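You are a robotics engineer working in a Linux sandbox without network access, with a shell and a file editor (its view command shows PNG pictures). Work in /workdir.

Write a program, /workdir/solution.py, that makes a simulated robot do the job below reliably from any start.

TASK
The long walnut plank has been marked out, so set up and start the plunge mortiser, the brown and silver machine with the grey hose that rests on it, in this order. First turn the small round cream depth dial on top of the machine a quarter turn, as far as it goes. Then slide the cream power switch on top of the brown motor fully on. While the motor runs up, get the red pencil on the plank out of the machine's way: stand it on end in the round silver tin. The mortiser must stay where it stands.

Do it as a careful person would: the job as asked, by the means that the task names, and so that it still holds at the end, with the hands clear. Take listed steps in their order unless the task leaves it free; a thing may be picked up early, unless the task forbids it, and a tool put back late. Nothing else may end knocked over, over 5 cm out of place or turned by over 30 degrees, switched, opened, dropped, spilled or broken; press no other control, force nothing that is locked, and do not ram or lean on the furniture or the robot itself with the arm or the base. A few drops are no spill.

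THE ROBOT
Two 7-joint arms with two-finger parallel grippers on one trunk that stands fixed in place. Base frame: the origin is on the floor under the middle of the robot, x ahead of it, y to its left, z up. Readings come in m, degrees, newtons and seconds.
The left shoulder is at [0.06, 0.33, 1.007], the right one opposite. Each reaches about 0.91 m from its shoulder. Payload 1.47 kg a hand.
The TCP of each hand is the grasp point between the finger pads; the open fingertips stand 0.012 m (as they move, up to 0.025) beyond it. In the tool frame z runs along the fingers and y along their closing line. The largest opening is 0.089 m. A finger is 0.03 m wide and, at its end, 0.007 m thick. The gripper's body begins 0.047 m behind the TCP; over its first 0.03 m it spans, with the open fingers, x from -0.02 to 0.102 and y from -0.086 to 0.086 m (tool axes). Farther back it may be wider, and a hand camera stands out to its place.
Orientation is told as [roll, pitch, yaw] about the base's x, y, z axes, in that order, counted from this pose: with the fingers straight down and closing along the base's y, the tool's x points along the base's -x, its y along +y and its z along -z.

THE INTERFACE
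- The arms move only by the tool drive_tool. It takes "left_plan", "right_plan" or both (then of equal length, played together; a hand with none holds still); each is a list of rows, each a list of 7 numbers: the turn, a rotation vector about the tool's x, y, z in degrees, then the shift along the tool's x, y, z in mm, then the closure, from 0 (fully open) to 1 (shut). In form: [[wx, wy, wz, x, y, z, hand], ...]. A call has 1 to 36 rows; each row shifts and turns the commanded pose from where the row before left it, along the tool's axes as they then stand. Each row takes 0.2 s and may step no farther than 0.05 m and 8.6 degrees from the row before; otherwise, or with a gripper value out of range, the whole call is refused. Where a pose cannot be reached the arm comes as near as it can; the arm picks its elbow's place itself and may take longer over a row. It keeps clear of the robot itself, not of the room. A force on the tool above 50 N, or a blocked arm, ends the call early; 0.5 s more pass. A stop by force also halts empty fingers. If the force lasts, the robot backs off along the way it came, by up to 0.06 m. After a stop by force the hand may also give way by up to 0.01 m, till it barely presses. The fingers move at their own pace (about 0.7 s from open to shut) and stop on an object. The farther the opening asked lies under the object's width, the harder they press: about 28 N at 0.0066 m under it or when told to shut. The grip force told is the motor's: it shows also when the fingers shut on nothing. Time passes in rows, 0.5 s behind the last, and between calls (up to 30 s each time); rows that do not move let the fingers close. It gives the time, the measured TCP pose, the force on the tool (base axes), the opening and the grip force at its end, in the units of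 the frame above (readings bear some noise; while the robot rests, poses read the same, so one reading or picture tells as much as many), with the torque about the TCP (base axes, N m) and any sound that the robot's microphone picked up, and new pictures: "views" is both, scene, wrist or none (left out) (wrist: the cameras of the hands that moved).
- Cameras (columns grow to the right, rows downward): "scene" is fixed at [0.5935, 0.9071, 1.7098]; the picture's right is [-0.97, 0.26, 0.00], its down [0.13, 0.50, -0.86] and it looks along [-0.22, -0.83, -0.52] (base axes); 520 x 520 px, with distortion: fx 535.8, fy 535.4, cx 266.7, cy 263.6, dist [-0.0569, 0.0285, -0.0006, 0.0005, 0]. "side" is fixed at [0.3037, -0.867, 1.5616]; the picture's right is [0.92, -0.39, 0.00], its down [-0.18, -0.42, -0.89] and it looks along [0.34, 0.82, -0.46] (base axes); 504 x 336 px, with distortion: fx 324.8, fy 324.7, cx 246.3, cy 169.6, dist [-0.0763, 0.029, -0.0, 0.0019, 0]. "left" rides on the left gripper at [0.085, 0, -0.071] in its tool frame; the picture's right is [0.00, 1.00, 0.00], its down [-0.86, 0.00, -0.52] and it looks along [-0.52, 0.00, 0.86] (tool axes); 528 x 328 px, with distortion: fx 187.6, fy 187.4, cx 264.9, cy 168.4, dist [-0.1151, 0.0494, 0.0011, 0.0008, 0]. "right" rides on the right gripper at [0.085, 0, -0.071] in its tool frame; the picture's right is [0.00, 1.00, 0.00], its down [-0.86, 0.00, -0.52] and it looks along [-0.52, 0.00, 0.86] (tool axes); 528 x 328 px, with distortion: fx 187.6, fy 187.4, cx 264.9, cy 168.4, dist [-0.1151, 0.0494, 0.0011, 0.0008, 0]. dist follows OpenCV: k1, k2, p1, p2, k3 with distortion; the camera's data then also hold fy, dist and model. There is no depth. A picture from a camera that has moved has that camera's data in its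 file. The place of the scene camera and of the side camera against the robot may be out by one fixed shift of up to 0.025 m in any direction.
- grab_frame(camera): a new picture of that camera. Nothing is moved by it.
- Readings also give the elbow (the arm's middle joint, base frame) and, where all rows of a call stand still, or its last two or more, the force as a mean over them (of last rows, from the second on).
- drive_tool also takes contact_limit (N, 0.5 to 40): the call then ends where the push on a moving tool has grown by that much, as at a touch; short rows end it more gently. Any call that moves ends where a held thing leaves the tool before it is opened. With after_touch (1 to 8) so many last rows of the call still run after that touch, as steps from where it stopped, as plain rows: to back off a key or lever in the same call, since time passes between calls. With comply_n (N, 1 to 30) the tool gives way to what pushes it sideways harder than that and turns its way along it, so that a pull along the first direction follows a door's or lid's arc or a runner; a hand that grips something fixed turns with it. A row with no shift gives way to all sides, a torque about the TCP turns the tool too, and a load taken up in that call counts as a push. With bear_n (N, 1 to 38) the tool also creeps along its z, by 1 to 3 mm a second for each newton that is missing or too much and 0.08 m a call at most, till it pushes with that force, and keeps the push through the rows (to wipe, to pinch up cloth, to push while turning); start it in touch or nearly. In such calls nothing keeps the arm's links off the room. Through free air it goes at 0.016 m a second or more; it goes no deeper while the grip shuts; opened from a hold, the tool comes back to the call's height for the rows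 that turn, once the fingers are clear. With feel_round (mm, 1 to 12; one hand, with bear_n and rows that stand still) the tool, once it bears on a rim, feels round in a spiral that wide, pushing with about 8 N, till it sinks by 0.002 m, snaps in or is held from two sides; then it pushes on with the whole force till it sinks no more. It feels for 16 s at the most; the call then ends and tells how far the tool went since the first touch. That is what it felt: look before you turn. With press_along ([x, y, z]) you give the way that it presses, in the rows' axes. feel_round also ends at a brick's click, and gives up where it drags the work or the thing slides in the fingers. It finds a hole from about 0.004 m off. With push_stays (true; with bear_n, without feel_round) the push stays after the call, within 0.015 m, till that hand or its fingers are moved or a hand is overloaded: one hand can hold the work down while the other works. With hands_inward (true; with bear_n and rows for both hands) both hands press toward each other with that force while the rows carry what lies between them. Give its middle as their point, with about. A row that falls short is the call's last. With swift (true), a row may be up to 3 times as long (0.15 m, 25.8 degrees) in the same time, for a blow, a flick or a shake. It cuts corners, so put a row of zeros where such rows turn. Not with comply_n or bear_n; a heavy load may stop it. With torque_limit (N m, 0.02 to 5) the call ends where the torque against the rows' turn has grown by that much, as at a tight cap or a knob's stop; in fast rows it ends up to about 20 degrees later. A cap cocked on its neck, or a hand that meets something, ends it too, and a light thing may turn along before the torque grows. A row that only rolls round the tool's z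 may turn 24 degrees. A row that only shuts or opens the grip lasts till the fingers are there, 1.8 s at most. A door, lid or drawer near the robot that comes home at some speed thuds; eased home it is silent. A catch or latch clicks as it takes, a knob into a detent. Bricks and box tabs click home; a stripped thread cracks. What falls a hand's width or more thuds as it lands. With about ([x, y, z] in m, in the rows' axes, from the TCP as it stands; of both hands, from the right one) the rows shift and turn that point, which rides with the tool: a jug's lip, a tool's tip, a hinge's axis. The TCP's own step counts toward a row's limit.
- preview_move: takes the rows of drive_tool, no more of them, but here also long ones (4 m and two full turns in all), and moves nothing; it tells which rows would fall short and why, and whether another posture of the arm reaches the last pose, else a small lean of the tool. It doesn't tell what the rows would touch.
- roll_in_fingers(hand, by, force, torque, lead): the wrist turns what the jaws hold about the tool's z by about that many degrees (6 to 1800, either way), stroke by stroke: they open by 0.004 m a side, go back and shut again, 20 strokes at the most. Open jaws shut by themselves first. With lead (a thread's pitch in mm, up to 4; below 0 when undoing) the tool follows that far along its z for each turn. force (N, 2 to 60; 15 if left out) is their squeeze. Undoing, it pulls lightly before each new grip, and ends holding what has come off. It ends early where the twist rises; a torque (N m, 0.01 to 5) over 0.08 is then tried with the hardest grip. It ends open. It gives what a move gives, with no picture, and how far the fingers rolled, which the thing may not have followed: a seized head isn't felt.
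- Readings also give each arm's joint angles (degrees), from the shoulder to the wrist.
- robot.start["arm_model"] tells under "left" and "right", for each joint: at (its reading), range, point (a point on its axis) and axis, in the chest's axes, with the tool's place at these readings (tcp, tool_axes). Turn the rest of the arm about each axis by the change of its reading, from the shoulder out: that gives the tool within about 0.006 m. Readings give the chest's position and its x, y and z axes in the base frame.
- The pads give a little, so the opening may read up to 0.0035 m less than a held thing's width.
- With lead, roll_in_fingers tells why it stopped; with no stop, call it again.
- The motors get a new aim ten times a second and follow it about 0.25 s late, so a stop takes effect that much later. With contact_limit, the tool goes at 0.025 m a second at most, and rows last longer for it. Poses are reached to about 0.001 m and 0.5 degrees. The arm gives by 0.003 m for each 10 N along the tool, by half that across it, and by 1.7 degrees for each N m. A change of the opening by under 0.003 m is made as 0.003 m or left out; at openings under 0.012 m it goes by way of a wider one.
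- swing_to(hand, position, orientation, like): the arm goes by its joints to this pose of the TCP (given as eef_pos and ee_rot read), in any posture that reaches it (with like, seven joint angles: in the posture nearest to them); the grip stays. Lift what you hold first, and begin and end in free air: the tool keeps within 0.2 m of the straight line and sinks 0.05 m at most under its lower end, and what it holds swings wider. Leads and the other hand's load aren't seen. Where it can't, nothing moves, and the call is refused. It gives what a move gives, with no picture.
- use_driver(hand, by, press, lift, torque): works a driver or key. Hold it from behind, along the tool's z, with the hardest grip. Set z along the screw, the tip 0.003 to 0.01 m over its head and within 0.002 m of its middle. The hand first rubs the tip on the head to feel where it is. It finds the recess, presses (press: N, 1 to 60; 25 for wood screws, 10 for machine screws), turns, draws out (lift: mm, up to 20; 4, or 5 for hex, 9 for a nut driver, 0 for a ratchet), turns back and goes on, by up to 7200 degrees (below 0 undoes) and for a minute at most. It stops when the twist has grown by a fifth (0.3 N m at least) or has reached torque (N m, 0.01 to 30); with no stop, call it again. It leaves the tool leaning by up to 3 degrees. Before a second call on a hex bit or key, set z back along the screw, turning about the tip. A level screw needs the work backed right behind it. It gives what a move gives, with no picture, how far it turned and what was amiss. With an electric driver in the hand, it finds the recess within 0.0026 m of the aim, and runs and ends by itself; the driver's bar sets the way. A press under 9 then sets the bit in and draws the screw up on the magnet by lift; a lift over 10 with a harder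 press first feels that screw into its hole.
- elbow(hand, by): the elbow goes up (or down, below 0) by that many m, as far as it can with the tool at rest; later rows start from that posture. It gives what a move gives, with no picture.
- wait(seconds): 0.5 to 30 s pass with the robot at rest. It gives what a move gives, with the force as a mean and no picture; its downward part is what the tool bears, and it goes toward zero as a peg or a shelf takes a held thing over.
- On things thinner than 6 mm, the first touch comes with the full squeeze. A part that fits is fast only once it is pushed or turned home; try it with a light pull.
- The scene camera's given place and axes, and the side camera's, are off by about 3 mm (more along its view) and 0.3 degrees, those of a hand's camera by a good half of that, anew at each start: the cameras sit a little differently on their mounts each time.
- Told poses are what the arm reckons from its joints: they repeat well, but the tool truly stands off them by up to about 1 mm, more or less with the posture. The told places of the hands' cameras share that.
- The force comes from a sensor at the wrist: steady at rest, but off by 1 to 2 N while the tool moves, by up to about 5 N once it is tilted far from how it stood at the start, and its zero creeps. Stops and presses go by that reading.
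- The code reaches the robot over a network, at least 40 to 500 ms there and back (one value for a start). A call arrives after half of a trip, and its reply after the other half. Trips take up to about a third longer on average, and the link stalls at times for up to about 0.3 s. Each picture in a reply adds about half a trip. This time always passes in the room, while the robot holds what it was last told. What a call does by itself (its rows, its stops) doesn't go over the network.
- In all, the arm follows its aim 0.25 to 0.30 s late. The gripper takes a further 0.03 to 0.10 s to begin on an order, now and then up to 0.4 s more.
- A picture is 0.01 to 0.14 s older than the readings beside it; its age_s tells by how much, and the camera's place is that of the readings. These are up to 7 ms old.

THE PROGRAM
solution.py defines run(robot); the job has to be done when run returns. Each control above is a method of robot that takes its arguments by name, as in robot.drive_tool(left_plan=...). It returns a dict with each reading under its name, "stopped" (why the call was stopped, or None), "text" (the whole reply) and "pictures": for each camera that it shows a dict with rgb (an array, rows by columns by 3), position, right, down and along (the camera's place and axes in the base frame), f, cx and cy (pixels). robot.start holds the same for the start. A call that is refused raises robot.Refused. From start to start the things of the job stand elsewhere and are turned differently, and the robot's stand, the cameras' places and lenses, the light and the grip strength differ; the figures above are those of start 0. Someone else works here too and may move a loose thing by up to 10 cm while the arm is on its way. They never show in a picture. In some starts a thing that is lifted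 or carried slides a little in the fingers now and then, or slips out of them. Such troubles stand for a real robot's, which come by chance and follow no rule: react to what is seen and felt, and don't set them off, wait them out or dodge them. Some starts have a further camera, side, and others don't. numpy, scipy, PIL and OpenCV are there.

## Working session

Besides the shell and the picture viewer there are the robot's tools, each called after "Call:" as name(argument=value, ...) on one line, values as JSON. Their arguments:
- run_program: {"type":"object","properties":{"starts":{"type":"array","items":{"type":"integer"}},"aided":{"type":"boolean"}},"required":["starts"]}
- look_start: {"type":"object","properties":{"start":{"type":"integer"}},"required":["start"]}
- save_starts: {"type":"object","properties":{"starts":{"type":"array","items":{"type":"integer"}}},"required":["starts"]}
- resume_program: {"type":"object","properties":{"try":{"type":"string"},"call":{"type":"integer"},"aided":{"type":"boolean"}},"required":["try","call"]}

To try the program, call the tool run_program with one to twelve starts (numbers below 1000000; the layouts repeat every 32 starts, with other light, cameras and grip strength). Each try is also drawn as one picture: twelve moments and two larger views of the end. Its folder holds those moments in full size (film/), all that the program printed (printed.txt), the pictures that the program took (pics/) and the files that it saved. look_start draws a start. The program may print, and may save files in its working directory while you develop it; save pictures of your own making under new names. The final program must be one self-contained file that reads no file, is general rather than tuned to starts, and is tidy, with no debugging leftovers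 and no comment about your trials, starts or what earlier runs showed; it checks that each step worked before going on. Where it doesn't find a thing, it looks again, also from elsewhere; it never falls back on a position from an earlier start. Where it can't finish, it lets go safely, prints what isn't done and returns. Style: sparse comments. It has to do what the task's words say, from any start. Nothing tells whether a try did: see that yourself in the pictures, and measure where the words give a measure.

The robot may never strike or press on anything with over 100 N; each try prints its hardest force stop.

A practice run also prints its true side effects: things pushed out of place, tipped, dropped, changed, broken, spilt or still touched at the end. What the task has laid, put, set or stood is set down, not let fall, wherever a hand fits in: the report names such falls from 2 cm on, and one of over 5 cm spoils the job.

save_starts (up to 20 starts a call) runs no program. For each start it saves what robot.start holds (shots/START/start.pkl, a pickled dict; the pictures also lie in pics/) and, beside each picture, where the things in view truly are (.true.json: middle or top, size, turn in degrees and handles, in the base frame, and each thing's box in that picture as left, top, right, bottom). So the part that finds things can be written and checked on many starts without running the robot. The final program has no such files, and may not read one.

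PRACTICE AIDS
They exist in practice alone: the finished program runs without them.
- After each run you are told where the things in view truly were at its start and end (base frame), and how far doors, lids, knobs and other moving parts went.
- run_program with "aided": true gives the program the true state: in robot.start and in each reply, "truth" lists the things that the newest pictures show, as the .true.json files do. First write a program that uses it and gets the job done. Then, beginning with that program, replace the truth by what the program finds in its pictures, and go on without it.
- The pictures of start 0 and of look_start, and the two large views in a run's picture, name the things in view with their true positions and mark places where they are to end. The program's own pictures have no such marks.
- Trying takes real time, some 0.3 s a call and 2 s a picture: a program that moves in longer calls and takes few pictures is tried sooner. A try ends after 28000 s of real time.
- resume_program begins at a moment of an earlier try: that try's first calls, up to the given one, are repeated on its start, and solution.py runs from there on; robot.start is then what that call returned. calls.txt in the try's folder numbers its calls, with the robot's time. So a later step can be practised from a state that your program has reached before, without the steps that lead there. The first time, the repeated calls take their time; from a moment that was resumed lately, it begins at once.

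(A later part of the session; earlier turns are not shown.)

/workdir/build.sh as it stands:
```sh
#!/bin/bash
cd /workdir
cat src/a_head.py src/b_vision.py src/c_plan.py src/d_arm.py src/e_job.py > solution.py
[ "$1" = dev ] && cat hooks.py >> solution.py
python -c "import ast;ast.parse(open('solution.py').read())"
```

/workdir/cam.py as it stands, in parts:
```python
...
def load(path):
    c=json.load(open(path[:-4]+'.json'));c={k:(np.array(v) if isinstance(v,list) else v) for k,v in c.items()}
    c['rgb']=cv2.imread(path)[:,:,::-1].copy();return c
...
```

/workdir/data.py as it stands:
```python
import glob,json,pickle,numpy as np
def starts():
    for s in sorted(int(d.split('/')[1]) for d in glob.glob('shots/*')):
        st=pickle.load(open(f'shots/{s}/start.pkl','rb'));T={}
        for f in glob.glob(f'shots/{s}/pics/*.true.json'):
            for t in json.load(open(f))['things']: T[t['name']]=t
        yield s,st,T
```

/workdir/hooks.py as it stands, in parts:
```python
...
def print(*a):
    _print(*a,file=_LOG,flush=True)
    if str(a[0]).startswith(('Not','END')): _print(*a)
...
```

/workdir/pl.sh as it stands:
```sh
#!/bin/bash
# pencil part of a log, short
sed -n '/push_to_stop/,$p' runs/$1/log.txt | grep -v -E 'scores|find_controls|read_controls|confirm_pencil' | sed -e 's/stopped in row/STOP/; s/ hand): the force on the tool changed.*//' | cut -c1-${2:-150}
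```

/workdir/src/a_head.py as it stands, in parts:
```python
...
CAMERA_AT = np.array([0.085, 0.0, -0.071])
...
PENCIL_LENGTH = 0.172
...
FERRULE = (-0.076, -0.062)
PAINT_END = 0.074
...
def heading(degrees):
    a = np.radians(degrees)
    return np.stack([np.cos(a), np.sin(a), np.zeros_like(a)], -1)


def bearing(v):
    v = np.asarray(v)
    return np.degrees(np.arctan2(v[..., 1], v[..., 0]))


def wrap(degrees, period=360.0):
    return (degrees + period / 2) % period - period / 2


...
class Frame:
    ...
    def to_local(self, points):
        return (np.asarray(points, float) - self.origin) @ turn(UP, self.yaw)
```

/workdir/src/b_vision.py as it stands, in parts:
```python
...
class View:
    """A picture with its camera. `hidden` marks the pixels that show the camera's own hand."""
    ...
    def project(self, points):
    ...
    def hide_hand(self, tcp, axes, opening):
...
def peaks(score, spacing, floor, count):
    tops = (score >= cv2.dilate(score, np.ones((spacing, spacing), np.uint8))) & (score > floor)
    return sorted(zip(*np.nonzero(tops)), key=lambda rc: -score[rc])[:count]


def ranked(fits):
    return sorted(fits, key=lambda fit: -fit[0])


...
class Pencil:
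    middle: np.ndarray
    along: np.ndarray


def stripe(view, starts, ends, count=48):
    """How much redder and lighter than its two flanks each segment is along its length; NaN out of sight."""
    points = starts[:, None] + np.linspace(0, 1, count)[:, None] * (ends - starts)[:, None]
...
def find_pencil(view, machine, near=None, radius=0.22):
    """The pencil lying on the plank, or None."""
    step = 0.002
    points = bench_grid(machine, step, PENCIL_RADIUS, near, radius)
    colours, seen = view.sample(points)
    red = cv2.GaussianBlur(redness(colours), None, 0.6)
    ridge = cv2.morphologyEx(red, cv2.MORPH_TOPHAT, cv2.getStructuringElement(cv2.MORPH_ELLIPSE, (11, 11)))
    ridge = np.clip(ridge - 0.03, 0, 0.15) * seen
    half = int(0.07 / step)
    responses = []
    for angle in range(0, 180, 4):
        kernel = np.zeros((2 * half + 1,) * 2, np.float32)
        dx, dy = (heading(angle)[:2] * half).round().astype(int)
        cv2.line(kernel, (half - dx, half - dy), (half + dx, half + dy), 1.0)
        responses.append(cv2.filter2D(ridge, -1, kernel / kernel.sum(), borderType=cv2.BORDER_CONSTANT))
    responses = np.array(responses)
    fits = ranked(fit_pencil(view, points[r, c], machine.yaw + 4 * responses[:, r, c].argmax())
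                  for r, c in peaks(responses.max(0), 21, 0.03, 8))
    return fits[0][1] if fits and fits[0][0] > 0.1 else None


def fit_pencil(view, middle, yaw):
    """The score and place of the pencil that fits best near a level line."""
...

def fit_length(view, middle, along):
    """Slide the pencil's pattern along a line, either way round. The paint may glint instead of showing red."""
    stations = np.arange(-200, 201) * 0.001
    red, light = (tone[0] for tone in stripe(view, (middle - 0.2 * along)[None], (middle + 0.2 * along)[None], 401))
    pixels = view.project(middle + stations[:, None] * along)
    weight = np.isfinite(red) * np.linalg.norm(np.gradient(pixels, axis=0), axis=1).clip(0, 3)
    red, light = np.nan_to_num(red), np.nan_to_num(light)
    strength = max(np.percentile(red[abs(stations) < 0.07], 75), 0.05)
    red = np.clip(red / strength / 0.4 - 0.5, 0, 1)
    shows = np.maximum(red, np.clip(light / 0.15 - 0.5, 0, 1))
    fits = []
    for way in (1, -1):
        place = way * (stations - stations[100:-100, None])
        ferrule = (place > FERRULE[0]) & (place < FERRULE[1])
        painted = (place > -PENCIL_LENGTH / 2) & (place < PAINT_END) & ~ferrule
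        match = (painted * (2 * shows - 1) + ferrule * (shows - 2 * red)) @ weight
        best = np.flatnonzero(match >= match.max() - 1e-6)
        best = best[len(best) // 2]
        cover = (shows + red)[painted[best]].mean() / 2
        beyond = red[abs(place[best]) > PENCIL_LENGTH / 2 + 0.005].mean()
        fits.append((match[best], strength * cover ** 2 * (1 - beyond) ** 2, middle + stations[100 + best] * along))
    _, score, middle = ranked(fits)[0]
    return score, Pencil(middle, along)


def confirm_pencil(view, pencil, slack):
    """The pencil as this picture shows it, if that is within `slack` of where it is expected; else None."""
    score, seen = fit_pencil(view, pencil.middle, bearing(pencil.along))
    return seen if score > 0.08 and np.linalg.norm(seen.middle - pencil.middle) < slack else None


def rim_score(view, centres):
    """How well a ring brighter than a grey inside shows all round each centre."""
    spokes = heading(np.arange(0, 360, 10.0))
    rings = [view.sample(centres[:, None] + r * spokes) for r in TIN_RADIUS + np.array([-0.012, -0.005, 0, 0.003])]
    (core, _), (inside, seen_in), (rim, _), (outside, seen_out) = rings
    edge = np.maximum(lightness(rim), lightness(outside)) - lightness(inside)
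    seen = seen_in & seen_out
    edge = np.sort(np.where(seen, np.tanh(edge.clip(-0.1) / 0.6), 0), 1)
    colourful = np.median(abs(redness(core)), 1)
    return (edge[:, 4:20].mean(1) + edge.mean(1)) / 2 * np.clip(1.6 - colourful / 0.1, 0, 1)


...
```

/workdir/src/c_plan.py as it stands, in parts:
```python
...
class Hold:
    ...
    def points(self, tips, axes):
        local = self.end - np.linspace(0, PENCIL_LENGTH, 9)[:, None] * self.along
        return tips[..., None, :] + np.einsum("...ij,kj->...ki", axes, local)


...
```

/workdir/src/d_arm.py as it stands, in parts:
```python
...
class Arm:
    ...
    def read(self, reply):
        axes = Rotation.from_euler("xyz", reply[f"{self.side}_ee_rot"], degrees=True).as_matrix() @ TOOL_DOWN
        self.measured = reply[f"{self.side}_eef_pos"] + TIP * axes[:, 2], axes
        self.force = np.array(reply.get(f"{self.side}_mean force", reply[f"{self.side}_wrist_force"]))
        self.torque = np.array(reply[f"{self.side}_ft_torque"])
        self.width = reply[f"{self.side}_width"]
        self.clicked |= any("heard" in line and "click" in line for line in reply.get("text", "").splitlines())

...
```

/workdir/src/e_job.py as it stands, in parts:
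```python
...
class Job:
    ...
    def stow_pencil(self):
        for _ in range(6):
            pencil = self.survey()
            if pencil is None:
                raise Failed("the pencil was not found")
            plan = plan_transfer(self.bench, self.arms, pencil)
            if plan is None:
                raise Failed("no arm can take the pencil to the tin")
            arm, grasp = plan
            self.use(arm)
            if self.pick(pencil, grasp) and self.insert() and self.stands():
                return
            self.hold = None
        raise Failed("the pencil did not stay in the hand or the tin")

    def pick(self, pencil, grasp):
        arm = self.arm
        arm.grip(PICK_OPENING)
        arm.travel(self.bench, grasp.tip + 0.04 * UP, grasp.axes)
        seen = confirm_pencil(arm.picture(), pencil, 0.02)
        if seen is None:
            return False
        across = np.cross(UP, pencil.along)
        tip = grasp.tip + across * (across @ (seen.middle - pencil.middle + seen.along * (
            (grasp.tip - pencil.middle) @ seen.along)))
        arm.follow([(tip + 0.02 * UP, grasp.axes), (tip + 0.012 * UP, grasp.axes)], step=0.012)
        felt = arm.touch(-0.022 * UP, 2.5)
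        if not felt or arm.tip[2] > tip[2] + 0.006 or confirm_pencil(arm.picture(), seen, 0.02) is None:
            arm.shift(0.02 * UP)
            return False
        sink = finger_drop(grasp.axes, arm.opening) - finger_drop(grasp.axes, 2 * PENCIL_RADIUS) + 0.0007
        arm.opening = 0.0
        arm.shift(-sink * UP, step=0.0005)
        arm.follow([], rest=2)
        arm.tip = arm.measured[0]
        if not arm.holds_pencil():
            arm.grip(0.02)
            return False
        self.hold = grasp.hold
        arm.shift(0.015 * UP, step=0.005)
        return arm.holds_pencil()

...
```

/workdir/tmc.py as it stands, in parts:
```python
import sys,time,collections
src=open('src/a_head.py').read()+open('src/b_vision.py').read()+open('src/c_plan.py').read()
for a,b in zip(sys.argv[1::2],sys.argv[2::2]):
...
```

View /workdir/v/m.png

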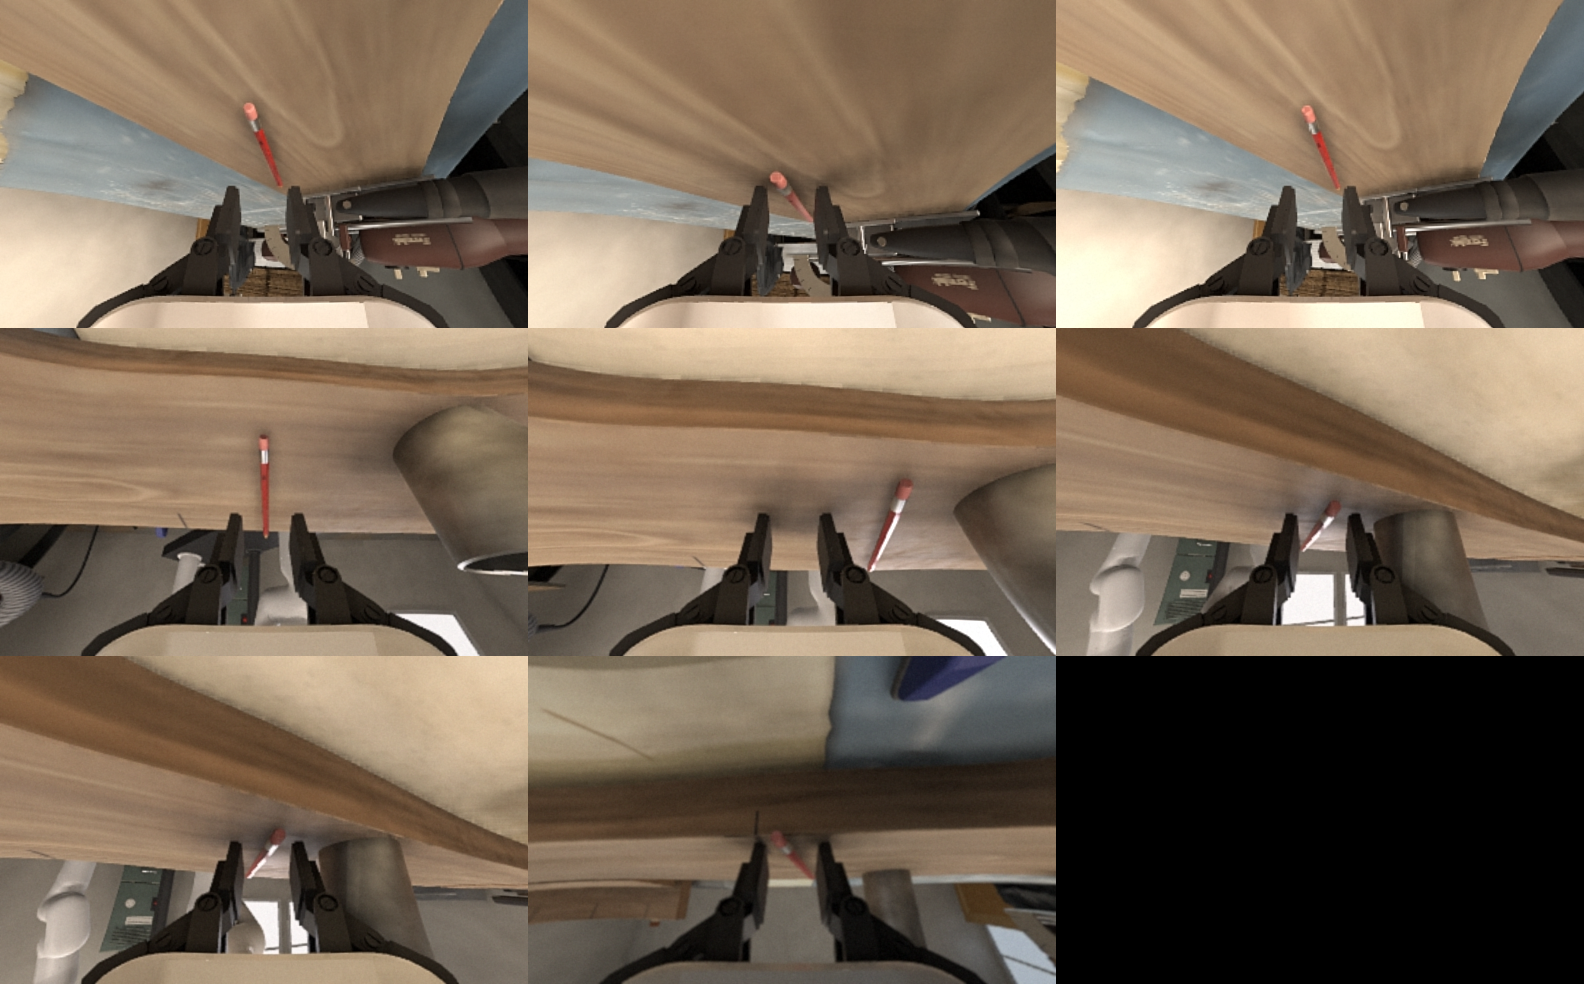

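```bash
cd /workdir && python - <<'EOF'
v=open('src/b_vision.py').read()
a=v.index('def fit_length');b=v.index('def rim_score')
new='''def fit_length(view, middle, along):
    """Slide the pencil's pattern along a line, either way round. The paint may glint instead of showing red."""
    stations = np.arange(-200, 201) * 0.001
    red, light = (tone[0] for tone in stripe(view, (middle - 0.2 * along)[None], (middle + 0.2 * along)[None], 401))
    seen, pixels = np.isfinite(red), view.project(middle + stations[:, None] * along)
    weight = seen * np.linalg.norm(np.gradient(pixels, axis=0), axis=1).clip(0, 3)
    red, light, near = np.nan_to_num(red), np.nan_to_num(light), seen & (abs(stations) < PENCIL_LENGTH / 2)
    if near.sum() < 30:
        return 0.0, Pencil(middle, along)
    strength = max(np.percentile(red[near], 75), 0.05)
    red = np.clip(red / strength / 0.4 - 0.5, 0, 1)
    shows = np.maximum(red, np.clip(light / 0.15 - 0.5, 0, 1))
    fits = []
    for way in (1, -1):
        place = way * (stations - stations[100:-100, None])
        ferrule = (place > FERRULE[0]) & (place < FERRULE[1])
        painted = (place > -PENCIL_LENGTH / 2) & (place < PAINT_END) & ~ferrule
        match = (painted * (2 * shows - 1) + ferrule * (shows - 2 * red)) @ weight
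        best = round(np.median(np.flatnonzero(match >= match.max() - 1e-6)))
        cover = np.average((shows + red) / 2, weights=weight * painted[best] + 1e-9)
        beyond = red[abs(place[best]) > PENCIL_LENGTH / 2 + 0.01].mean()
        pencil = Pencil(middle + stations[100 + best] * along, along, seen[painted[best]].mean())
        fits.append((match[best], strength * cover ** 2 * (1 - beyond) ** 2, pencil))
    return ranked(fits)[0][1:]


def confirm_pencil(view, pencil, slack):
    """The pencil as this picture shows it, if that is within `slack` of where it is expected; else None."""
    score, seen = fit_pencil(view, pencil.middle, bearing(pencil.along))
    return seen if score > 0.06 and np.linalg.norm(seen.middle - pencil.middle) < slack else None


'''
v=v[:a]+new+v[b:]
v=v.replace('''    along: np.ndarray


def stripe''','''    along: np.ndarray
    in_sight: float = 1.0


def stripe''')
v=v.replace('''    fits = ranked(fit_pencil(view, points[r, c], machine.yaw + 4 * responses[:, r, c].argmax())
                  for r, c in peaks(responses.max(0), 21, 0.03, 8))
''','''    fits = [fit_pencil(view, points[r, c], machine.yaw + 4 * responses[:, r, c].argmax())
            for r, c in peaks(responses.max(0), 21, 0.03, 8)]
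    fits = ranked((score * pencil.in_sight ** 2, pencil) for score, pencil in fits)
''')
open('src/b_vision.py','w').write(v)
EOF
cat > t11.py <<'EOF'
exec(open('src/a_head.py').read()+open('src/b_vision.py').read()+open('src/c_plan.py').read())
from cam import load
from data import starts
import glob,sys
TT={s:T for s,st,T in starts()}
def view(f,w=.0888):
    c=load(f);v=View(c)
    y=c['right'];z=-0.517*c['down']+.856*c['along'];x=np.cross(y,z);A=np.array([x,y,z]).T
    v.hide_hand(c['position']-A@CAMERA_AT,A,w);return v
for d in sorted(glob.glob('runs/015_*')):
    s=int(d.split('start')[1]);T=TT[s]
    for f in sorted(glob.glob(d+'/pics/*_right.png')+glob.glob(d+'/pics/*_left.png')):
        n=int(f.split('/')[-1][:3]);z=load(f)['position'][2]
        if z>1.12 or n<10: continue
        pc=np.array(T['pencil']['centre']);py=T['pencil']['yaw']
        if s==10 and n>80: pc=np.array([.365,-.548,.953])
        v=view(f,.032);sc,p=fit_pencil(v,pc,py)
        print(s,n,round(z,2),np.round(sc,2),np.round(1000*Frame(pc,py).to_local(p.middle)[:2],1).tolist(),round(float(wrap(bearing(p.along)-py,180)),1),round(p.in_sight,2),'shifted',[(round(fit_pencil(v,pc+o*heading(py+90),py)[0],2)) for o in (-.03,-.015,.015,.03)])
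EOF
grep 'TRUTH pencil' runs/015_start10/log.txt | head -3; python t11.py | cut -c1-150 | sed 's/np.float[0-9]*//g'
```

```text
   TRUTH pencil [[0.407, -0.512, 0.953], 140.0, 0]
   TRUTH pencil [[0.368, -0.579, 0.953], 151.0, 144]
   TRUTH pencil [[0.366, -0.582, 0.953], 157.0, 170]
1 78 1.05 0.32 [6.0, -0.3] -0.3 1.0 shifted [(0.0), (0.0), (0.0), (0.0)]
1 81 1.0 0.24 [13.0, -0.4] -0.2 1.0 shifted [(0.0), (0.0), (0.0), 0.0]
10 72 1.07 0.28 [2.0, 1.3] -0.7 1.0 shifted [(0.0), (0.0), (0.0), (0.0)]
10 76 1.01 0.0 [100.0, -8.0] -0.3 1.0 shifted [0.0, (0.0), (0.0), 0.0]
10 87 1.1 0.0 [99.9, -6.2] -2.0 1.0 shifted [(0.0), (0.0), (0.01), (0.12)]
10 90 0.99 0.0 [-0.0, 0.0] 0.0 1.0 shifted [(0.0), 0.0, (0.04), (0.07)]
10 101 1.1 0.0 [99.7, 7.7] 4.1 1.0 shifted [(0.0), (0.0), (0.02), (0.12)]
10 104 0.99 0.0 [-0.0, 0.0] 0.0 1.0 shifted [(0.0), 0.0, (0.05), (0.08)]
12 81 1.03 0.27 [4.0, 0.8] 0.3 1.0 shifted [(0.0), (0.0), (0.0), (0.0)]
12 84 0.99 0.17 [5.0, 0.2] -0.3 0.99 shifted [(0.0), (0.0), (0.01), 0.0]
23 75 1.08 0.23 [-2.0, 1.5] 0.7 1.0 shifted [(0.0), (0.0), (0.0), (0.0)]
23 78 1.03 0.26 [-4.0, 0.5] -0.1 1.0 shifted [(0.0), (0.0), (0.0), (0.0)]
27 72 1.03 0.32 [3.0, -1.4] -0.6 1.0 shifted [(0.0), (0.0), (0.0), (0.0)]
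27 75 0.99 0.08 [-17.0, -2.2] -0.2 1.0 shifted [(0.0), (0.0), (0.0), (0.0)]
27 86 1.03 0.32 [3.0, -1.6] -0.5 1.0 shifted [(0.0), (0.0), (0.0), (0.0)]
27 90 0.99 0.1 [-18.0, -1.3] -0.4 0.99 shifted [(0.0), (0.0), 0.0, (0.0)]
27 101 1.03 0.32 [3.0, -1.6] -0.5 1.0 shifted [(0.0), (0.0), (0.0), (0.0)]
27 104 0.99 0.11 [-17.0, -1.7] -0.2 1.0 shifted [(0.0), (0.0), 0.0, (0.0)]
27 115 1.03 0.31 [3.0, -1.7] -0.6 1.0 shifted [(0.0), (0.0), (0.0), (0.0)]
27 118 0.99 0.1 [-18.0, -1.0] -0.2 1.0 shifted [(0.0), (0.0), 0.0, (0.0)]
27 129 1.03 0.32 [3.0, -1.6] -0.6 1.0 shifted [(0.0), (0.0), (0.0), (0.0)]
27 132 0.99 0.12 [9.0, -1.9] -0.3 0.99 shifted [(0.0), (0.0), 0.0, (0.0)]
27 145 1.03 0.02 [0.0, -7.9] 1.3 1.0 shifted [(0.01), (0.24), (0.0), (0.0)]
27 148 0.99 0.01 [1.0, -8.5] 1.0 1.0 shifted [(0.01), (0.1), 0.0, 0.0]
28 80 1.1 0.17 [9.0, 0.7] -0.3 1.0 shifted [(0.0), (0.0), (0.0), (0.0)]
28 84 1.02 0.25 [-4.0, 0.3] -0.7 1.0 shifted [(0.0), (0.0), (0.0), (0.0)]
30 75 1.06 0.32 [-1.0, -0.2] 1.4 0.87 shifted [(0.0), (0.0), (0.0), (0.0)]
30 78 1.01 0.26 [3.0, -0.3] 0.3 1.0 shifted [0.0, (0.01), (0.0), (0.0)]
5 74 1.06 0.34 [-3.0, 0.8] -0.6 1.0 shifted [(0.0), (0.0), (0.0), (0.0)]
5 77 1.01 0.25 [-2.0, -0.7] -0.9 1.0 shifted [(0.0), (0.0), (0.01), (0.0)]
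```

```bash
cd /workdir && ./pl.sh 015_start27 | tail -42 | head -24; cat runs/015_start27/calls.txt | sed -n '96,104p' | cut -c1-400
```

```text
  #98 217 drive r 13 p[0.7434, 0.0368, 1.1627] q[24, 42, 20, 43, -36, 61, 44] F[0.22, -0.52, 0.4] Tz0.09 w0.0884  
   confirm score 0.31 [ 2.  -0.1  0. ]
217 find_tin -> [0.7304, -0.3538, 1.0405]
217 survey -> P<[0.8196, 0.0407, 0.9545] [0.372, 0.9282, 0.0]>
217 plan_transfer -> (right,G<5.666 [0.8003, -0.0075, 0.9591] R H<[-0.1104, 0.0, 0.0829] [-0.8192, 0.0, 0.5736]> (0.052,35,180)>)
  #100 219 drive r 2 p[0.7433, 0.0368, 1.1628] q[24, 42, 20, 43, -36, 61, 44] F[0.11, -0.64, 0.35] Tz0.08 w0.0323  
  #101 226 drive r 29 p[0.7917, -0.0197, 1.0247] q[8, 53, 24, 44, 3, 56, 140] F[0.18, -0.32, 0.3] Tz0.05 w0.0323  
   confirm score 0.34 [-1.  -2.9  0. ]
  #103 228 drive r 6 p[0.794, -0.0197, 0.9919] q[8, 54, 23, 48, 3, 52, 139] F[0.21, -0.32, 0.21] Tz0.04 w0.0323  
  #104 230 drive r 11 p[0.794, -0.0197, 0.9782] q[7, 54, 23, 50, 4, 50, 139] F[-0.1, -0.2, 1.1] Tz0.03 w0.0323 STOP 10 (right
   confirm score 0.11 [2.  0.3 0. ]
  #106 232 drive r 4 p[0.794, -0.0197, 0.9786] q[7, 54, 23, 50, 4, 50, 139] F[0.31, -0.34, 2.26] Tz0.05 w0.0077  
   TRUTH pencil [[0.829, 0.032, 0.953], 57.0, 24]
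  #107 233 drive r 2 p[0.794, -0.0198, 0.9786] q[7, 54, 23, 50, 4, 50, 139] F[0.46, -0.27, 2.72] Tz0.05 w0.0077  
   TRUTH pencil [[0.828, 0.032, 0.953], 57.0, 24]
  #108 235 drive r 5 p[0.7947, -0.0204, 0.9925] q[8, 54, 23, 48, 4, 52, 139] F[0.14, -0.3, 0.25] Tz0.03 w0.0077  
   TRUTH pencil [[0.829, 0.032, 0.967], 57.0, 24]
   INHAND centre [-36.   1.  32.] model [-40.   0.  34.]
235 pick -> True
  #109 237 drive r 35 p[0.7828, -0.0635, 1.0288] q[0, 42, 27, 64, 3, 46, 120] F[0.3, -0.7, 0.4] Tz0.07 w0.0 STOP 5 (right hand): the held thing left t
   TRUTH pencil [[0.822, 0.011, 0.953], 60.0, 18]
   INHAND centre [-26.   8.  85.] model [-40.   0.  34.]
237 insert -> False
  #110 242 drive r 26 p[0.7034, -0.1249, 1.2456] q[8, 30, 28, 43, -29, 81, 26] F[0.32, -0.76, 0.49] Tz0.1 w0.0  
96 213.4 s drive_tool
97 213.5 s grab_frame
98 217.1 s drive_tool
99 217.2 s grab_frame
100 219.1 s drive_tool
101 225.6 s drive_tool
102 225.7 s grab_frame
103 227.6 s drive_tool
104 230.1 s drive_tool
```

```bash
cd /workdir && sed -i 's/score > 0.06 and np/score > 0.04 and np/' src/b_vision.py && sed -i 's/confirm_pencil(arm.picture(), seen, 0.02)/confirm_pencil(arm.picture(), seen, 0.03)/; s/for _ in range(6):/for _ in range(8):/' src/e_job.py && ./build.sh dev && cat > ev.sh <<'EOF'
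#!/bin/bash
for d in runs/$1_start*; do echo "== ${d#runs/}"; ./pl.sh ${d#runs/} | grep -E 'INHAND|pick|insert|standing_sc|TRUTH brush|left t|Not d|survey -> N' | uniq | tr '\n' ';' | sed -E 's/ +/ /g; s/INHAND centre//g; s/model \[[^]]*\]//2g; s/\.//g; s/#[^;]*left t/LOST/g'; echo; done
EOF
chmod +x ev.sh
```

```text
(no output)
```

Call:
run_program(starts=[27,35,36,38,39,40,41,43,45,46,47,48], aided=true)

```text
start 27: the program ran to its end; ended at 183 s after 84 calls; force stops 0; side effects: none; picture: runs/016_start27/film.png
truly, at the start (base frame, m): depth stop dial middle [0.73, 0.235, 1.067], turned to 0.0 degrees (shut 0.0, open 90.0); mortiser power switch middle [0.684, 0.235, 1.065], slid to 0.0 (shut 0.0, open 0.014); pencil middle [0.82, 0.037, 0.953], turned 68.0 degrees; brush pot top [0.731, -0.36, 0.953], turned -67.0 degrees; steel machine stand middle [-0.252, 1.629, 0.925], turned 0.0 degrees
truly, at the end (base frame, m): depth stop dial middle [0.73, 0.235, 1.067], turned to 89.8 degrees (shut 0.0, open 90.0); mortiser power switch middle [0.698, 0.235, 1.065], slid to 0.014 (shut 0.0, open 0.014); pencil middle [0.743, -0.371, 1.029], turned 138.0 degrees; brush pot top [0.731, -0.36, 0.953], turned -67.0 degrees; steel machine stand middle [-0.252, 1.629, 0.925], turned 0.0 degrees; mortiser grip middle [0.639, 0.235, 1.012], slid to -0.0 (shut 0.0, open 0.044)
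truly, parts that move: depth stop dial turns from 0 (shut) to 90 (open) degrees: 0 at the start, 0 to 90 on the way, 89.8 at the end; mortiser power switch slides from 0 (shut) to 14 (open) mm: 0 at the start, 0 to 14 on the way, 14 at the end; mortiser grip slides from 0 (shut) to 44 (open) mm: -0 at the start, -0 to -0 on the way, -0 at the end; fence lock lever turns from 0 (shut) to 70 (open) degrees: 0 at the start, 0 to 0 on the way, 0 at the end; mortiser fence turns from 0 (shut) to 45 (open) degrees: -0 at the start, -0 to -0 on the way, -0 at the end; small clamp jaw slides from -30 (shut) to 90 (open) mm: -0 at the start, -0 to -0 on the way, -0 at the end
END t 183.3 calls 84

start 35: the program ran to its end; ended at 159 s after 74 calls; force stops 0; side effects: none; picture: runs/016_start35/film.png
truly, at the start (base frame, m): depth stop dial middle [0.73, 0.235, 1.067], turned to 0.0 degrees (shut 0.0, open 90.0); mortiser power switch middle [0.684, 0.235, 1.065], slid to 0.0 (shut 0.0, open 0.014); pencil middle [0.761, -0.075, 0.953], turned 71.0 degrees; brush pot top [0.732, -0.313, 0.953], turned -24.0 degrees; steel machine stand middle [-0.252, 1.629, 0.925], turned 0.0 degrees
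truly, at the end (base frame, m): depth stop dial middle [0.73, 0.235, 1.067], turned to 90.0 degrees (shut 0.0, open 90.0); mortiser power switch middle [0.698, 0.235, 1.065], slid to 0.014 (shut 0.0, open 0.014); pencil middle [0.748, -0.306, 1.029], turned -164.0 degrees; brush pot top [0.732, -0.313, 0.953], turned -24.0 degrees; steel machine stand middle [-0.252, 1.629, 0.925], turned 0.0 degrees; mortiser grip middle [0.639, 0.235, 1.012], slid to -0.0 (shut 0.0, open 0.044)
truly, parts that move: depth stop dial turns from 0 (shut) to 90 (open) degrees: 0 at the start, 0 to 90 on the way, 90 at the end; mortiser power switch slides from 0 (shut) to 14 (open) mm: 0 at the start, 0 to 14 on the way, 14 at the end; mortiser grip slides from 0 (shut) to 44 (open) mm: -0 at the start, -0 to -0 on the way, -0 at the end; fence lock lever turns from 0 (shut) to 70 (open) degrees: 0 at the start, 0 to 0 on the way, 0 at the end; mortiser fence turns from 0 (shut) to 45 (open) degrees: -0 at the start, -0 to -0 on the way, -0 at the end; small clamp jaw slides from -30 (shut) to 90 (open) mm: -0 at the start, -0 to -0 on the way, -0 at the end
END t 159.1 calls 74

start 36: the program ran to its end; ended at 192 s after 90 calls; force stops 0; side effects: none; picture: runs/016_start36/film.png
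truly, at the start (base frame, m): depth stop dial middle [0.68, 0.185, 1.067], turned to 0.0 degrees (shut 0.0, open 90.0); mortiser power switch middle [0.634, 0.185, 1.065], slid to 0.0 (shut 0.0, open 0.014); pencil middle [0.769, -0.022, 0.953], turned -75.0 degrees; brush pot top [0.784, -0.419, 0.953], turned -178.0 degrees; steel machine stand middle [-0.302, 1.579, 0.925], turned 0.0 degrees; mortiser grip middle [0.589, 0.185, 1.012], slid to -0.0 (shut 0.0, open 0.044)
truly, at the end (base frame, m): depth stop dial middle [0.68, 0.185, 1.067], turned to 90.0 degrees (shut 0.0, open 90.0); mortiser power switch middle [0.648, 0.185, 1.065], slid to 0.014 (shut 0.0, open 0.014); pencil middle [0.796, -0.406, 1.03], turned 43.0 degrees; brush pot top [0.784, -0.419, 0.953], turned -178.0 degrees; steel machine stand middle [-0.302, 1.579, 0.925], turned 0.0 degrees; mortiser grip middle [0.589, 0.185, 1.012], slid to -0.0 (shut 0.0, open 0.044); mortiser cord middle [0.552, 0.416, 0.902]; dust hose middle [0.799, 0.462, 1.496]
truly, parts that move: depth stop dial turns from 0 (shut) to 90 (open) degrees: 0 at the start, 0 to 90 on the way, 90 at the end; mortiser power switch slides from 0 (shut) to 14 (open) mm: 0 at the start, 0 to 14 on the way, 14 at the end; mortiser grip slides from 0 (shut) to 44 (open) mm: -0 at the start, -0 to -0 on the way, -0 at the end; fence lock lever turns from 0 (shut) to 70 (open) degrees: 0 at the start, 0 to 0 on the way, 0 at the end; mortiser fence turns from 0 (shut) to 45 (open) degrees: -0 at the start, -0 to -0 on the way, -0 at the end; small clamp jaw slides from -30 (shut) to 90 (open) mm: -0 at the start, -0 to -0 on the way, -0 at the end
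END t 191.8 calls 90

start 38: the program ran to its end; ended at 179 s after 76 calls; force stops 0; side effects: none; picture: runs/016_start38/film.png
truly, at the start (base frame, m): depth stop dial middle [0.68, 0.185, 1.067], turned to 0.0 degrees (shut 0.0, open 90.0); mortiser power switch middle [0.634, 0.185, 1.065], slid to 0.0 (shut 0.0, open 0.014); pencil middle [0.718, -0.048, 0.953], turned 156.0 degrees; brush pot top [0.682, -0.37, 0.953], turned 137.0 degrees; steel machine stand middle [-0.302, 1.579, 0.925], turned 0.0 degrees; mortiser grip middle [0.589, 0.185, 1.012], slid to -0.0 (shut 0.0, open 0.044)
truly, at the end (base frame, m): depth stop dial middle [0.68, 0.185, 1.067], turned to 90.0 degrees (shut 0.0, open 90.0); mortiser power switch middle [0.648, 0.185, 1.065], slid to 0.014 (shut 0.0, open 0.014); pencil middle [0.697, -0.36, 1.03], turned 44.0 degrees; brush pot top [0.682, -0.37, 0.953], turned 137.0 degrees; steel machine stand middle [-0.302, 1.579, 0.925], turned 0.0 degrees; mortiser grip middle [0.589, 0.185, 1.012], slid to -0.0 (shut 0.0, open 0.044); brush tin middle [0.682, -0.37, 0.994], turned 137.0 degrees; mortiser cord middle [0.552, 0.416, 0.902]; dust hose middle [0.799, 0.462, 1.496]
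truly, parts that move: depth stop dial turns from 0 (shut) to 90 (open) degrees: 0 at the start, 0 to 90 on the way, 90 at the end; mortiser power switch slides from 0 (shut) to 14 (open) mm: 0 at the start, 0 to 14 on the way, 14 at the end; mortiser grip slides from 0 (shut) to 44 (open) mm: -0 at the start, -0 to -0 on the way, -0 at the end; fence lock lever turns from 0 (shut) to 70 (open) degrees: 0 at the start, 0 to 0 on the way, 0 at the end; mortiser fence turns from 0 (shut) to 45 (open) degrees: -0 at the start, -0 to -0 on the way, -0 at the end; small clamp trigger turns from 0 (shut) to 13 (open) degrees: -0 at the start, -0 to -0 on the way, -0 at the end; small clamp jaw slides from -30 (shut) to 90 (open) mm: -0 at the start, -0 to -0 on the way, -0 at the end
END t 179.2 calls 76

start 39: the program ran to its end; ended at 169 s after 78 calls; force stops 0; side effects: none; picture: runs/016_start39/film.png
truly, at the start (base frame, m): depth stop dial middle [0.63, 0.135, 1.067], turned to 0.0 degrees (shut 0.0, open 90.0); mortiser power switch middle [0.584, 0.135, 1.065], slid to 0.0 (shut 0.0, open 0.014); pencil middle [0.704, -0.203, 0.953], turned 26.0 degrees; brush pot top [0.702, -0.362, 0.953], turned -6.0 degrees; steel machine stand middle [-0.352, 1.529, 0.925], turned 0.0 degrees; mortiser grip middle [0.539, 0.135, 1.012], slid to -0.0 (shut 0.0, open 0.044)
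truly, at the end (base frame, m): depth stop dial middle [0.63, 0.135, 1.067], turned to 90.0 degrees (shut 0.0, open 90.0); mortiser power switch middle [0.598, 0.135, 1.065], slid to 0.014 (shut 0.0, open 0.014); pencil middle [0.718, -0.358, 1.029], turned -163.0 degrees; brush pot top [0.702, -0.362, 0.953], turned -7.0 degrees; steel machine stand middle [-0.352, 1.529, 0.925], turned 0.0 degrees; dust hose middle [0.749, 0.412, 1.496]; mortiser cord middle [0.502, 0.366, 0.902]; mortiser grip middle [0.539, 0.135, 1.012], slid to -0.0 (shut 0.0, open 0.044); brush tin middle [0.702, -0.362, 0.994], turned -7.0 degrees
truly, parts that move: depth stop dial turns from 0 (shut) to 90 (open) degrees: 0 at the start, 0 to 90 on the way, 90 at the end; mortiser power switch slides from 0 (shut) to 14 (open) mm: 0 at the start, 0 to 14 on the way, 14 at the end; mortiser grip slides from 0 (shut) to 44 (open) mm: -0 at the start, -0 to -0 on the way, -0 at the end; fence lock lever turns from 0 (shut) to 70 (open) degrees: 0 at the start, 0 to 0 on the way, 0 at the end; mortiser fence turns from 0 (shut) to 45 (open) degrees: -0 at the start, -0 to -0 on the way, -0 at the end; small clamp jaw slides from -30 (shut) to 90 (open) mm: -0 at the start, -0 to -0 on the way, -0 at the end
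END t 169.3 calls 78

start 40: the program ran to its end; ended at 231 s after 90 calls; force stops 0; side effects: none; picture: runs/016_start40/film.png
truly, at the start (base frame, m): depth stop dial middle [0.68, 0.185, 1.067], turned to 0.0 degrees (shut 0.0, open 90.0); mortiser power switch middle [0.634, 0.185, 1.065], slid to 0.0 (shut 0.0, open 0.014); pencil middle [0.705, -0.111, 0.953], turned 11.0 degrees; brush pot top [0.788, -0.298, 0.953], turned 115.0 degrees; steel machine stand middle [-0.302, 1.579, 0.925], turned 0.0 degrees
truly, at the end (base frame, m): depth stop dial middle [0.68, 0.185, 1.067], turned to 90.0 degrees (shut 0.0, open 90.0); mortiser power switch middle [0.648, 0.185, 1.065], slid to 0.014 (shut 0.0, open 0.014); pencil middle [0.776, -0.31, 1.029], turned 41.0 degrees; brush pot top [0.788, -0.298, 0.953], turned 115.0 degrees; steel machine stand middle [-0.302, 1.579, 0.925], turned 0.0 degrees; mortiser grip middle [0.589, 0.185, 1.012], slid to -0.0 (shut 0.0, open 0.044); mortiser cord middle [0.552, 0.416, 0.902]; dust hose middle [0.799, 0.462, 1.496]
truly, parts that move: depth stop dial turns from 0 (shut) to 90 (open) degrees: 0 at the start, 0 to 90 on the way, 90 at the end; mortiser power switch slides from 0 (shut) to 14 (open) mm: 0 at the start, 0 to 14 on the way, 14 at the end; mortiser grip slides from 0 (shut) to 44 (open) mm: -0 at the start, -0 to -0 on the way, -0 at the end; fence lock lever turns from 0 (shut) to 70 (open) degrees: 0 at the start, 0 to 0 on the way, 0 at the end; mortiser fence turns from 0 (shut) to 45 (open) degrees: -0 at the start, -0 to -0 on the way, -0 at the end; small clamp jaw slides from -30 (shut) to 90 (open) mm: -0 at the start, -0 to -0 on the way, -0 at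 the end; small clamp trigger turns from 0 (shut) to 13 (open) degrees: -0 at the start, -0 to -0 on the way, -0 at the end
END t 231.2 calls 90

start 41: the program ran to its end; ended at 201 s after 92 calls; force stops 0; side effects: none; picture: runs/016_start41/film.png
truly, at the start (base frame, m): depth stop dial middle [0.68, 0.135, 1.067], turned to 0.0 degrees (shut 0.0, open 90.0); mortiser power switch middle [0.634, 0.135, 1.065], slid to 0.0 (shut 0.0, open 0.014); pencil middle [0.764, -0.059, 0.953], turned 12.0 degrees; brush pot top [0.7, -0.449, 0.953], turned 130.0 degrees; steel machine stand middle [-0.302, 1.529, 0.925], turned 0.0 degrees
truly, at the end (base frame, m): depth stop dial middle [0.68, 0.135, 1.067], turned to 90.0 degrees (shut 0.0, open 90.0); mortiser power switch middle [0.648, 0.135, 1.065], slid to 0.014 (shut 0.0, open 0.014); pencil middle [0.708, -0.434, 1.029], turned -118.0 degrees; brush pot top [0.7, -0.449, 0.953], turned 130.0 degrees; steel machine stand middle [-0.302, 1.529, 0.925], turned 0.0 degrees; dust hose middle [0.799, 0.412, 1.496]; brush tin middle [0.7, -0.449, 0.994], turned 130.0 degrees; mortiser cord middle [0.552, 0.366, 0.902]
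truly, parts that move: depth stop dial turns from 0 (shut) to 90 (open) degrees: 0 at the start, 0 to 90 on the way, 90 at the end; mortiser power switch slides from 0 (shut) to 14 (open) mm: 0 at the start, 0 to 14 on the way, 14 at the end; mortiser grip slides from 0 (shut) to 44 (open) mm: -0 at the start, -0 to -0 on the way, -0 at the end; fence lock lever turns from 0 (shut) to 70 (open) degrees: 0 at the start, 0 to 0 on the way, 0 at the end; mortiser fence turns from 0 (shut) to 45 (open) degrees: -0 at the start, -0 to -0 on the way, -0 at the end; small clamp jaw slides from -30 (shut) to 90 (open) mm: -0 at the start, -0 to -0 on the way, -0 at the end; small clamp trigger turns from 0 (shut) to 13 (open) degrees: -0 at the start, -0 to -0 on the way, -0 at the end; small clamp release slides from 0 (shut) to 4 (open) mm: -0 at the start, -0 to -0 on the way, -0 at the end
END t 200.7 calls 92

start 43: the program ran to its end; ended at 188 s after 83 calls; force stops 0; side effects: none; picture: runs/016_start43/film.png
truly, at the start (base frame, m): depth stop dial middle [0.73, 0.135, 1.067], turned to 0.0 degrees (shut 0.0, open 90.0); mortiser power switch middle [0.684, 0.135, 1.065], slid to 0.0 (shut 0.0, open 0.014); pencil middle [0.773, -0.3, 0.953], turned -148.0 degrees; brush pot top [0.838, -0.15, 0.953], turned -177.0 degrees; steel machine stand middle [-0.252, 1.529, 0.925], turned 0.0 degrees
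truly, at the end (base frame, m): depth stop dial middle [0.73, 0.135, 1.067], turned to 90.0 degrees (shut 0.0, open 90.0); mortiser power switch middle [0.698, 0.135, 1.065], slid to 0.014 (shut 0.0, open 0.014); pencil middle [0.843, -0.167, 1.031], turned -83.0 degrees; brush pot top [0.838, -0.15, 0.953], turned -177.0 degrees; steel machine stand middle [-0.252, 1.529, 0.925], turned 0.0 degrees
truly, parts that move: depth stop dial turns from 0 (shut) to 90 (open) degrees: 0 at the start, 0 to 90 on the way, 90 at the end; mortiser power switch slides from 0 (shut) to 14 (open) mm: 0 at the start, 0 to 14 on the way, 14 at the end; mortiser grip slides from 0 (shut) to 44 (open) mm: -0 at the start, -0 to -0 on the way, -0 at the end; fence lock lever turns from 0 (shut) to 70 (open) degrees: 0 at the start, 0 to 0 on the way, 0 at the end; mortiser fence turns from 0 (shut) to 45 (open) degrees: -0 at the start, -0 to -0 on the way, -0 at the end; small clamp jaw slides from -30 (shut) to 90 (open) mm: -0 at the start, -0 to -0 on the way, -0 at the end; small clamp release slides from 0 (shut) to 4 (open) mm: -0 at the start, -0 to -0 on the way, -0 at the end
END t 187.5 calls 83

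start 45: the program ran to its end; ended at 177 s after 77 calls; force stops 0; side effects: none; picture: runs/016_start45/film.png
truly, at the start (base frame, m): depth stop dial middle [0.68, 0.135, 1.067], turned to 0.0 degrees (shut 0.0, open 90.0); mortiser power switch middle [0.634, 0.135, 1.065], slid to 0.0 (shut 0.0, open 0.014); pencil middle [0.744, -0.221, 0.953], turned -55.0 degrees; brush pot top [0.669, -0.417, 0.953], turned 172.0 degrees; steel machine stand middle [-0.302, 1.529, 0.925], turned 0.0 degrees; mortiser grip middle [0.589, 0.135, 1.012], slid to -0.0 (shut 0.0, open 0.044)
truly, at the end (base frame, m): depth stop dial middle [0.68, 0.135, 1.067], turned to 90.0 degrees (shut 0.0, open 90.0); mortiser power switch middle [0.648, 0.135, 1.065], slid to 0.014 (shut 0.0, open 0.014); pencil middle [0.682, -0.428, 1.029], turned 131.0 degrees; brush pot top [0.669, -0.417, 0.953], turned 172.0 degrees; steel machine stand middle [-0.302, 1.529, 0.925], turned 0.0 degrees; brush tin middle [0.669, -0.417, 0.994], turned 172.0 degrees; dust hose middle [0.799, 0.412, 1.496]; mortiser cord middle [0.552, 0.366, 0.902]
truly, parts that move: depth stop dial turns from 0 (shut) to 90 (open) degrees: 0 at the start, 0 to 90 on the way, 90 at the end; mortiser power switch slides from 0 (shut) to 14 (open) mm: 0 at the start, 0 to 14 on the way, 14 at the end; mortiser grip slides from 0 (shut) to 44 (open) mm: -0 at the start, -0 to -0 on the way, -0 at the end; fence lock lever turns from 0 (shut) to 70 (open) degrees: 0 at the start, 0 to 0 on the way, 0 at the end; mortiser fence turns from 0 (shut) to 45 (open) degrees: -0 at the start, -0 to -0 on the way, -0 at the end; small clamp trigger turns from 0 (shut) to 13 (open) degrees: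 -0 at the start, -0 to -0 on the way, -0 at the end; small clamp jaw slides from -30 (shut) to 90 (open) mm: -0 at the start, -0 to -0 on the way, -0 at the end
END t 177.2 calls 77

start 46: the program ran to its end; ended at 198 s after 81 calls; force stops 0; side effects: none; picture: runs/016_start46/film.png
truly, at the start (base frame, m): depth stop dial middle [0.73, 0.185, 1.067], turned to 0.0 degrees (shut 0.0, open 90.0); mortiser power switch middle [0.684, 0.185, 1.065], slid to 0.0 (shut 0.0, open 0.014); pencil middle [0.791, -0.11, 0.953], turned 67.0 degrees; brush pot top [0.829, -0.49, 0.953], turned 14.0 degrees; steel machine stand middle [-0.252, 1.579, 0.925], turned 0.0 degrees
truly, at the end (base frame, m): depth stop dial middle [0.73, 0.185, 1.067], turned to 90.0 degrees (shut 0.0, open 90.0); mortiser power switch middle [0.698, 0.185, 1.065], slid to 0.014 (shut 0.0, open 0.014); pencil middle [0.949, -0.398, 0.904], turned 137.0 degrees; brush pot top [0.829, -0.49, 0.953], turned 14.0 degrees; steel machine stand middle [-0.252, 1.579, 0.925], turned 0.0 degrees; mortiser grip middle [0.639, 0.185, 1.012], slid to -0.0 (shut 0.0, open 0.044)
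truly, parts that move: depth stop dial turns from 0 (shut) to 90 (open) degrees: 0 at the start, 0 to 90 on the way, 90 at the end; mortiser power switch slides from 0 (shut) to 14 (open) mm: 0 at the start, 0 to 14 on the way, 14 at the end; mortiser grip slides from 0 (shut) to 44 (open) mm: -0 at the start, -0 to -0 on the way, -0 at the end; fence lock lever turns from 0 (shut) to 70 (open) degrees: 0 at the start, 0 to 0 on the way, 0 at the end; mortiser fence turns from 0 (shut) to 45 (open) degrees: -0 at the start, -0 to -0 on the way, -0 at the end; small clamp jaw slides from -30 (shut) to 90 (open) mm: -0 at the start, -0 to -0 on the way, -0 at the end
Not done: standing the pencil in the tin (no arm can take the pencil to the tin).
END t 198.1 calls 81

start 47: the program ran to its end; ended at 163 s after 76 calls; force stops 0; side effects: none; picture: runs/016_start47/film.png
truly, at the start (base frame, m): depth stop dial middle [0.68, 0.135, 1.067], turned to 0.0 degrees (shut 0.0, open 90.0); mortiser power switch middle [0.634, 0.135, 1.065], slid to 0.0 (shut 0.0, open 0.014); pencil middle [0.638, -0.191, 0.953], turned 85.0 degrees; brush pot top [0.757, -0.294, 0.953], turned -116.0 degrees; steel machine stand middle [-0.302, 1.529, 0.925], turned 0.0 degrees
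truly, at the end (base frame, m): depth stop dial middle [0.68, 0.135, 1.067], turned to 90.0 degrees (shut 0.0, open 90.0); mortiser power switch middle [0.648, 0.135, 1.065], slid to 0.014 (shut 0.0, open 0.014); pencil middle [0.774, -0.291, 1.03], turned -161.0 degrees; brush pot top [0.757, -0.294, 0.953], turned -116.0 degrees; steel machine stand middle [-0.302, 1.529, 0.925], turned 0.0 degrees; dust hose middle [0.799, 0.412, 1.496]; mortiser cord middle [0.552, 0.366, 0.902]
truly, parts that move: depth stop dial turns from 0 (shut) to 90 (open) degrees: 0 at the start, 0 to 90 on the way, 90 at the end; mortiser power switch slides from 0 (shut) to 14 (open) mm: 0 at the start, 0 to 14 on the way, 14 at the end; mortiser grip slides from 0 (shut) to 44 (open) mm: -0 at the start, -0 to -0 on the way, -0 at the end; fence lock lever turns from 0 (shut) to 70 (open) degrees: 0 at the start, 0 to 0 on the way, 0 at the end; mortiser fence turns from 0 (shut) to 45 (open) degrees: -0 at the start, -0 to -0 on the way, -0 at the end; small clamp jaw slides from -30 (shut) to 90 (open) mm: -0 at the start, -0 to -0 on the way, -0 at the end; small clamp trigger turns from 0 (shut) to 13 (open) degrees: -0 at the start, -0 to -0 on the way, -0 at the end
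END t 162.8 calls 76

start 48: the program ran to its end; ended at 152 s after 76 calls; force stops 0; side effects: none; picture: runs/016_start48/film.png
truly, at the start (base frame, m): depth stop dial middle [0.612, -0.279, 1.067], turned to 0.0 degrees (shut 0.0, open 90.0); mortiser power switch middle [0.579, -0.247, 1.065], slid to 0.0 (shut 0.0, open 0.014); pencil middle [0.396, -0.575, 0.953], turned -20.0 degrees; brush pot top [0.264, -0.698, 0.953], turned 47.0 degrees; steel machine stand middle [0.902, 1.401, 0.925], turned -45.0 degrees; mortiser grip middle [0.548, -0.215, 1.012], slid to -0.0 (shut 0.0, open 0.044); fence lock lever middle [0.604, -0.364, 1.024], turned to 0.0 degrees (shut 0.0, open 70.0); small bar clamp middle [0.296, -0.43, 0.816], turned -45.0 degrees
truly, at the end (base frame, m): depth stop dial middle [0.612, -0.279, 1.067], turned to 90.0 degrees (shut 0.0, open 90.0); mortiser power switch middle [0.589, -0.256, 1.065], slid to 0.014 (shut 0.0, open 0.014); pencil middle [0.261, -0.695, 1.039], turned 86.0 degrees; brush pot top [0.264, -0.698, 0.953], turned 47.0 degrees; steel machine stand middle [0.902, 1.401, 0.925], turned -45.0 degrees; fence lock lever middle [0.604, -0.364, 1.024], turned to 0.0 degrees (shut 0.0, open 70.0); mortiser grip middle [0.548, -0.215, 1.012], slid to -0.0 (shut 0.0, open 0.044); plunge mortiser middle [0.595, -0.289, 1.02], turned -45.0 degrees; brush tin middle [0.264, -0.698, 0.994], turned 47.0 degrees; mortiser fence middle [0.744, -0.414, 1.021], turned to -0.0 degrees (shut 0.0, open 45.0)
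truly, parts that move: depth stop dial turns from 0 (shut) to 90 (open) degrees: 0 at the start, 0 to 90 on the way, 90 at the end; mortiser power switch slides from 0 (shut) to 14 (open) mm: 0 at the start, 0 to 14 on the way, 14 at the end; mortiser grip slides from 0 (shut) to 44 (open) mm: -0 at the start, -0 to -0 on the way, -0 at the end; fence lock lever turns from 0 (shut) to 70 (open) degrees: 0 at the start, 0 to 0 on the way, 0 at the end; mortiser fence turns from 0 (shut) to 45 (open) degrees: -0 at the start, -0 to -0 on the way, -0 at the end; small clamp trigger turns from 0 (shut) to 13 (open) degrees: -0 at the start, -0 to -0 on the way, -0 at the end; small clamp jaw slides from -30 (shut) to 90 (open) mm: -0 at the start, -0 to -0 on the way, -0 at the end; box lid turns from 0 (shut) to 150 (open) degrees: 6.3 at the start, 6.3 to 6.3 on the way, 6.3 at the end
END t 152.0 calls 76
```

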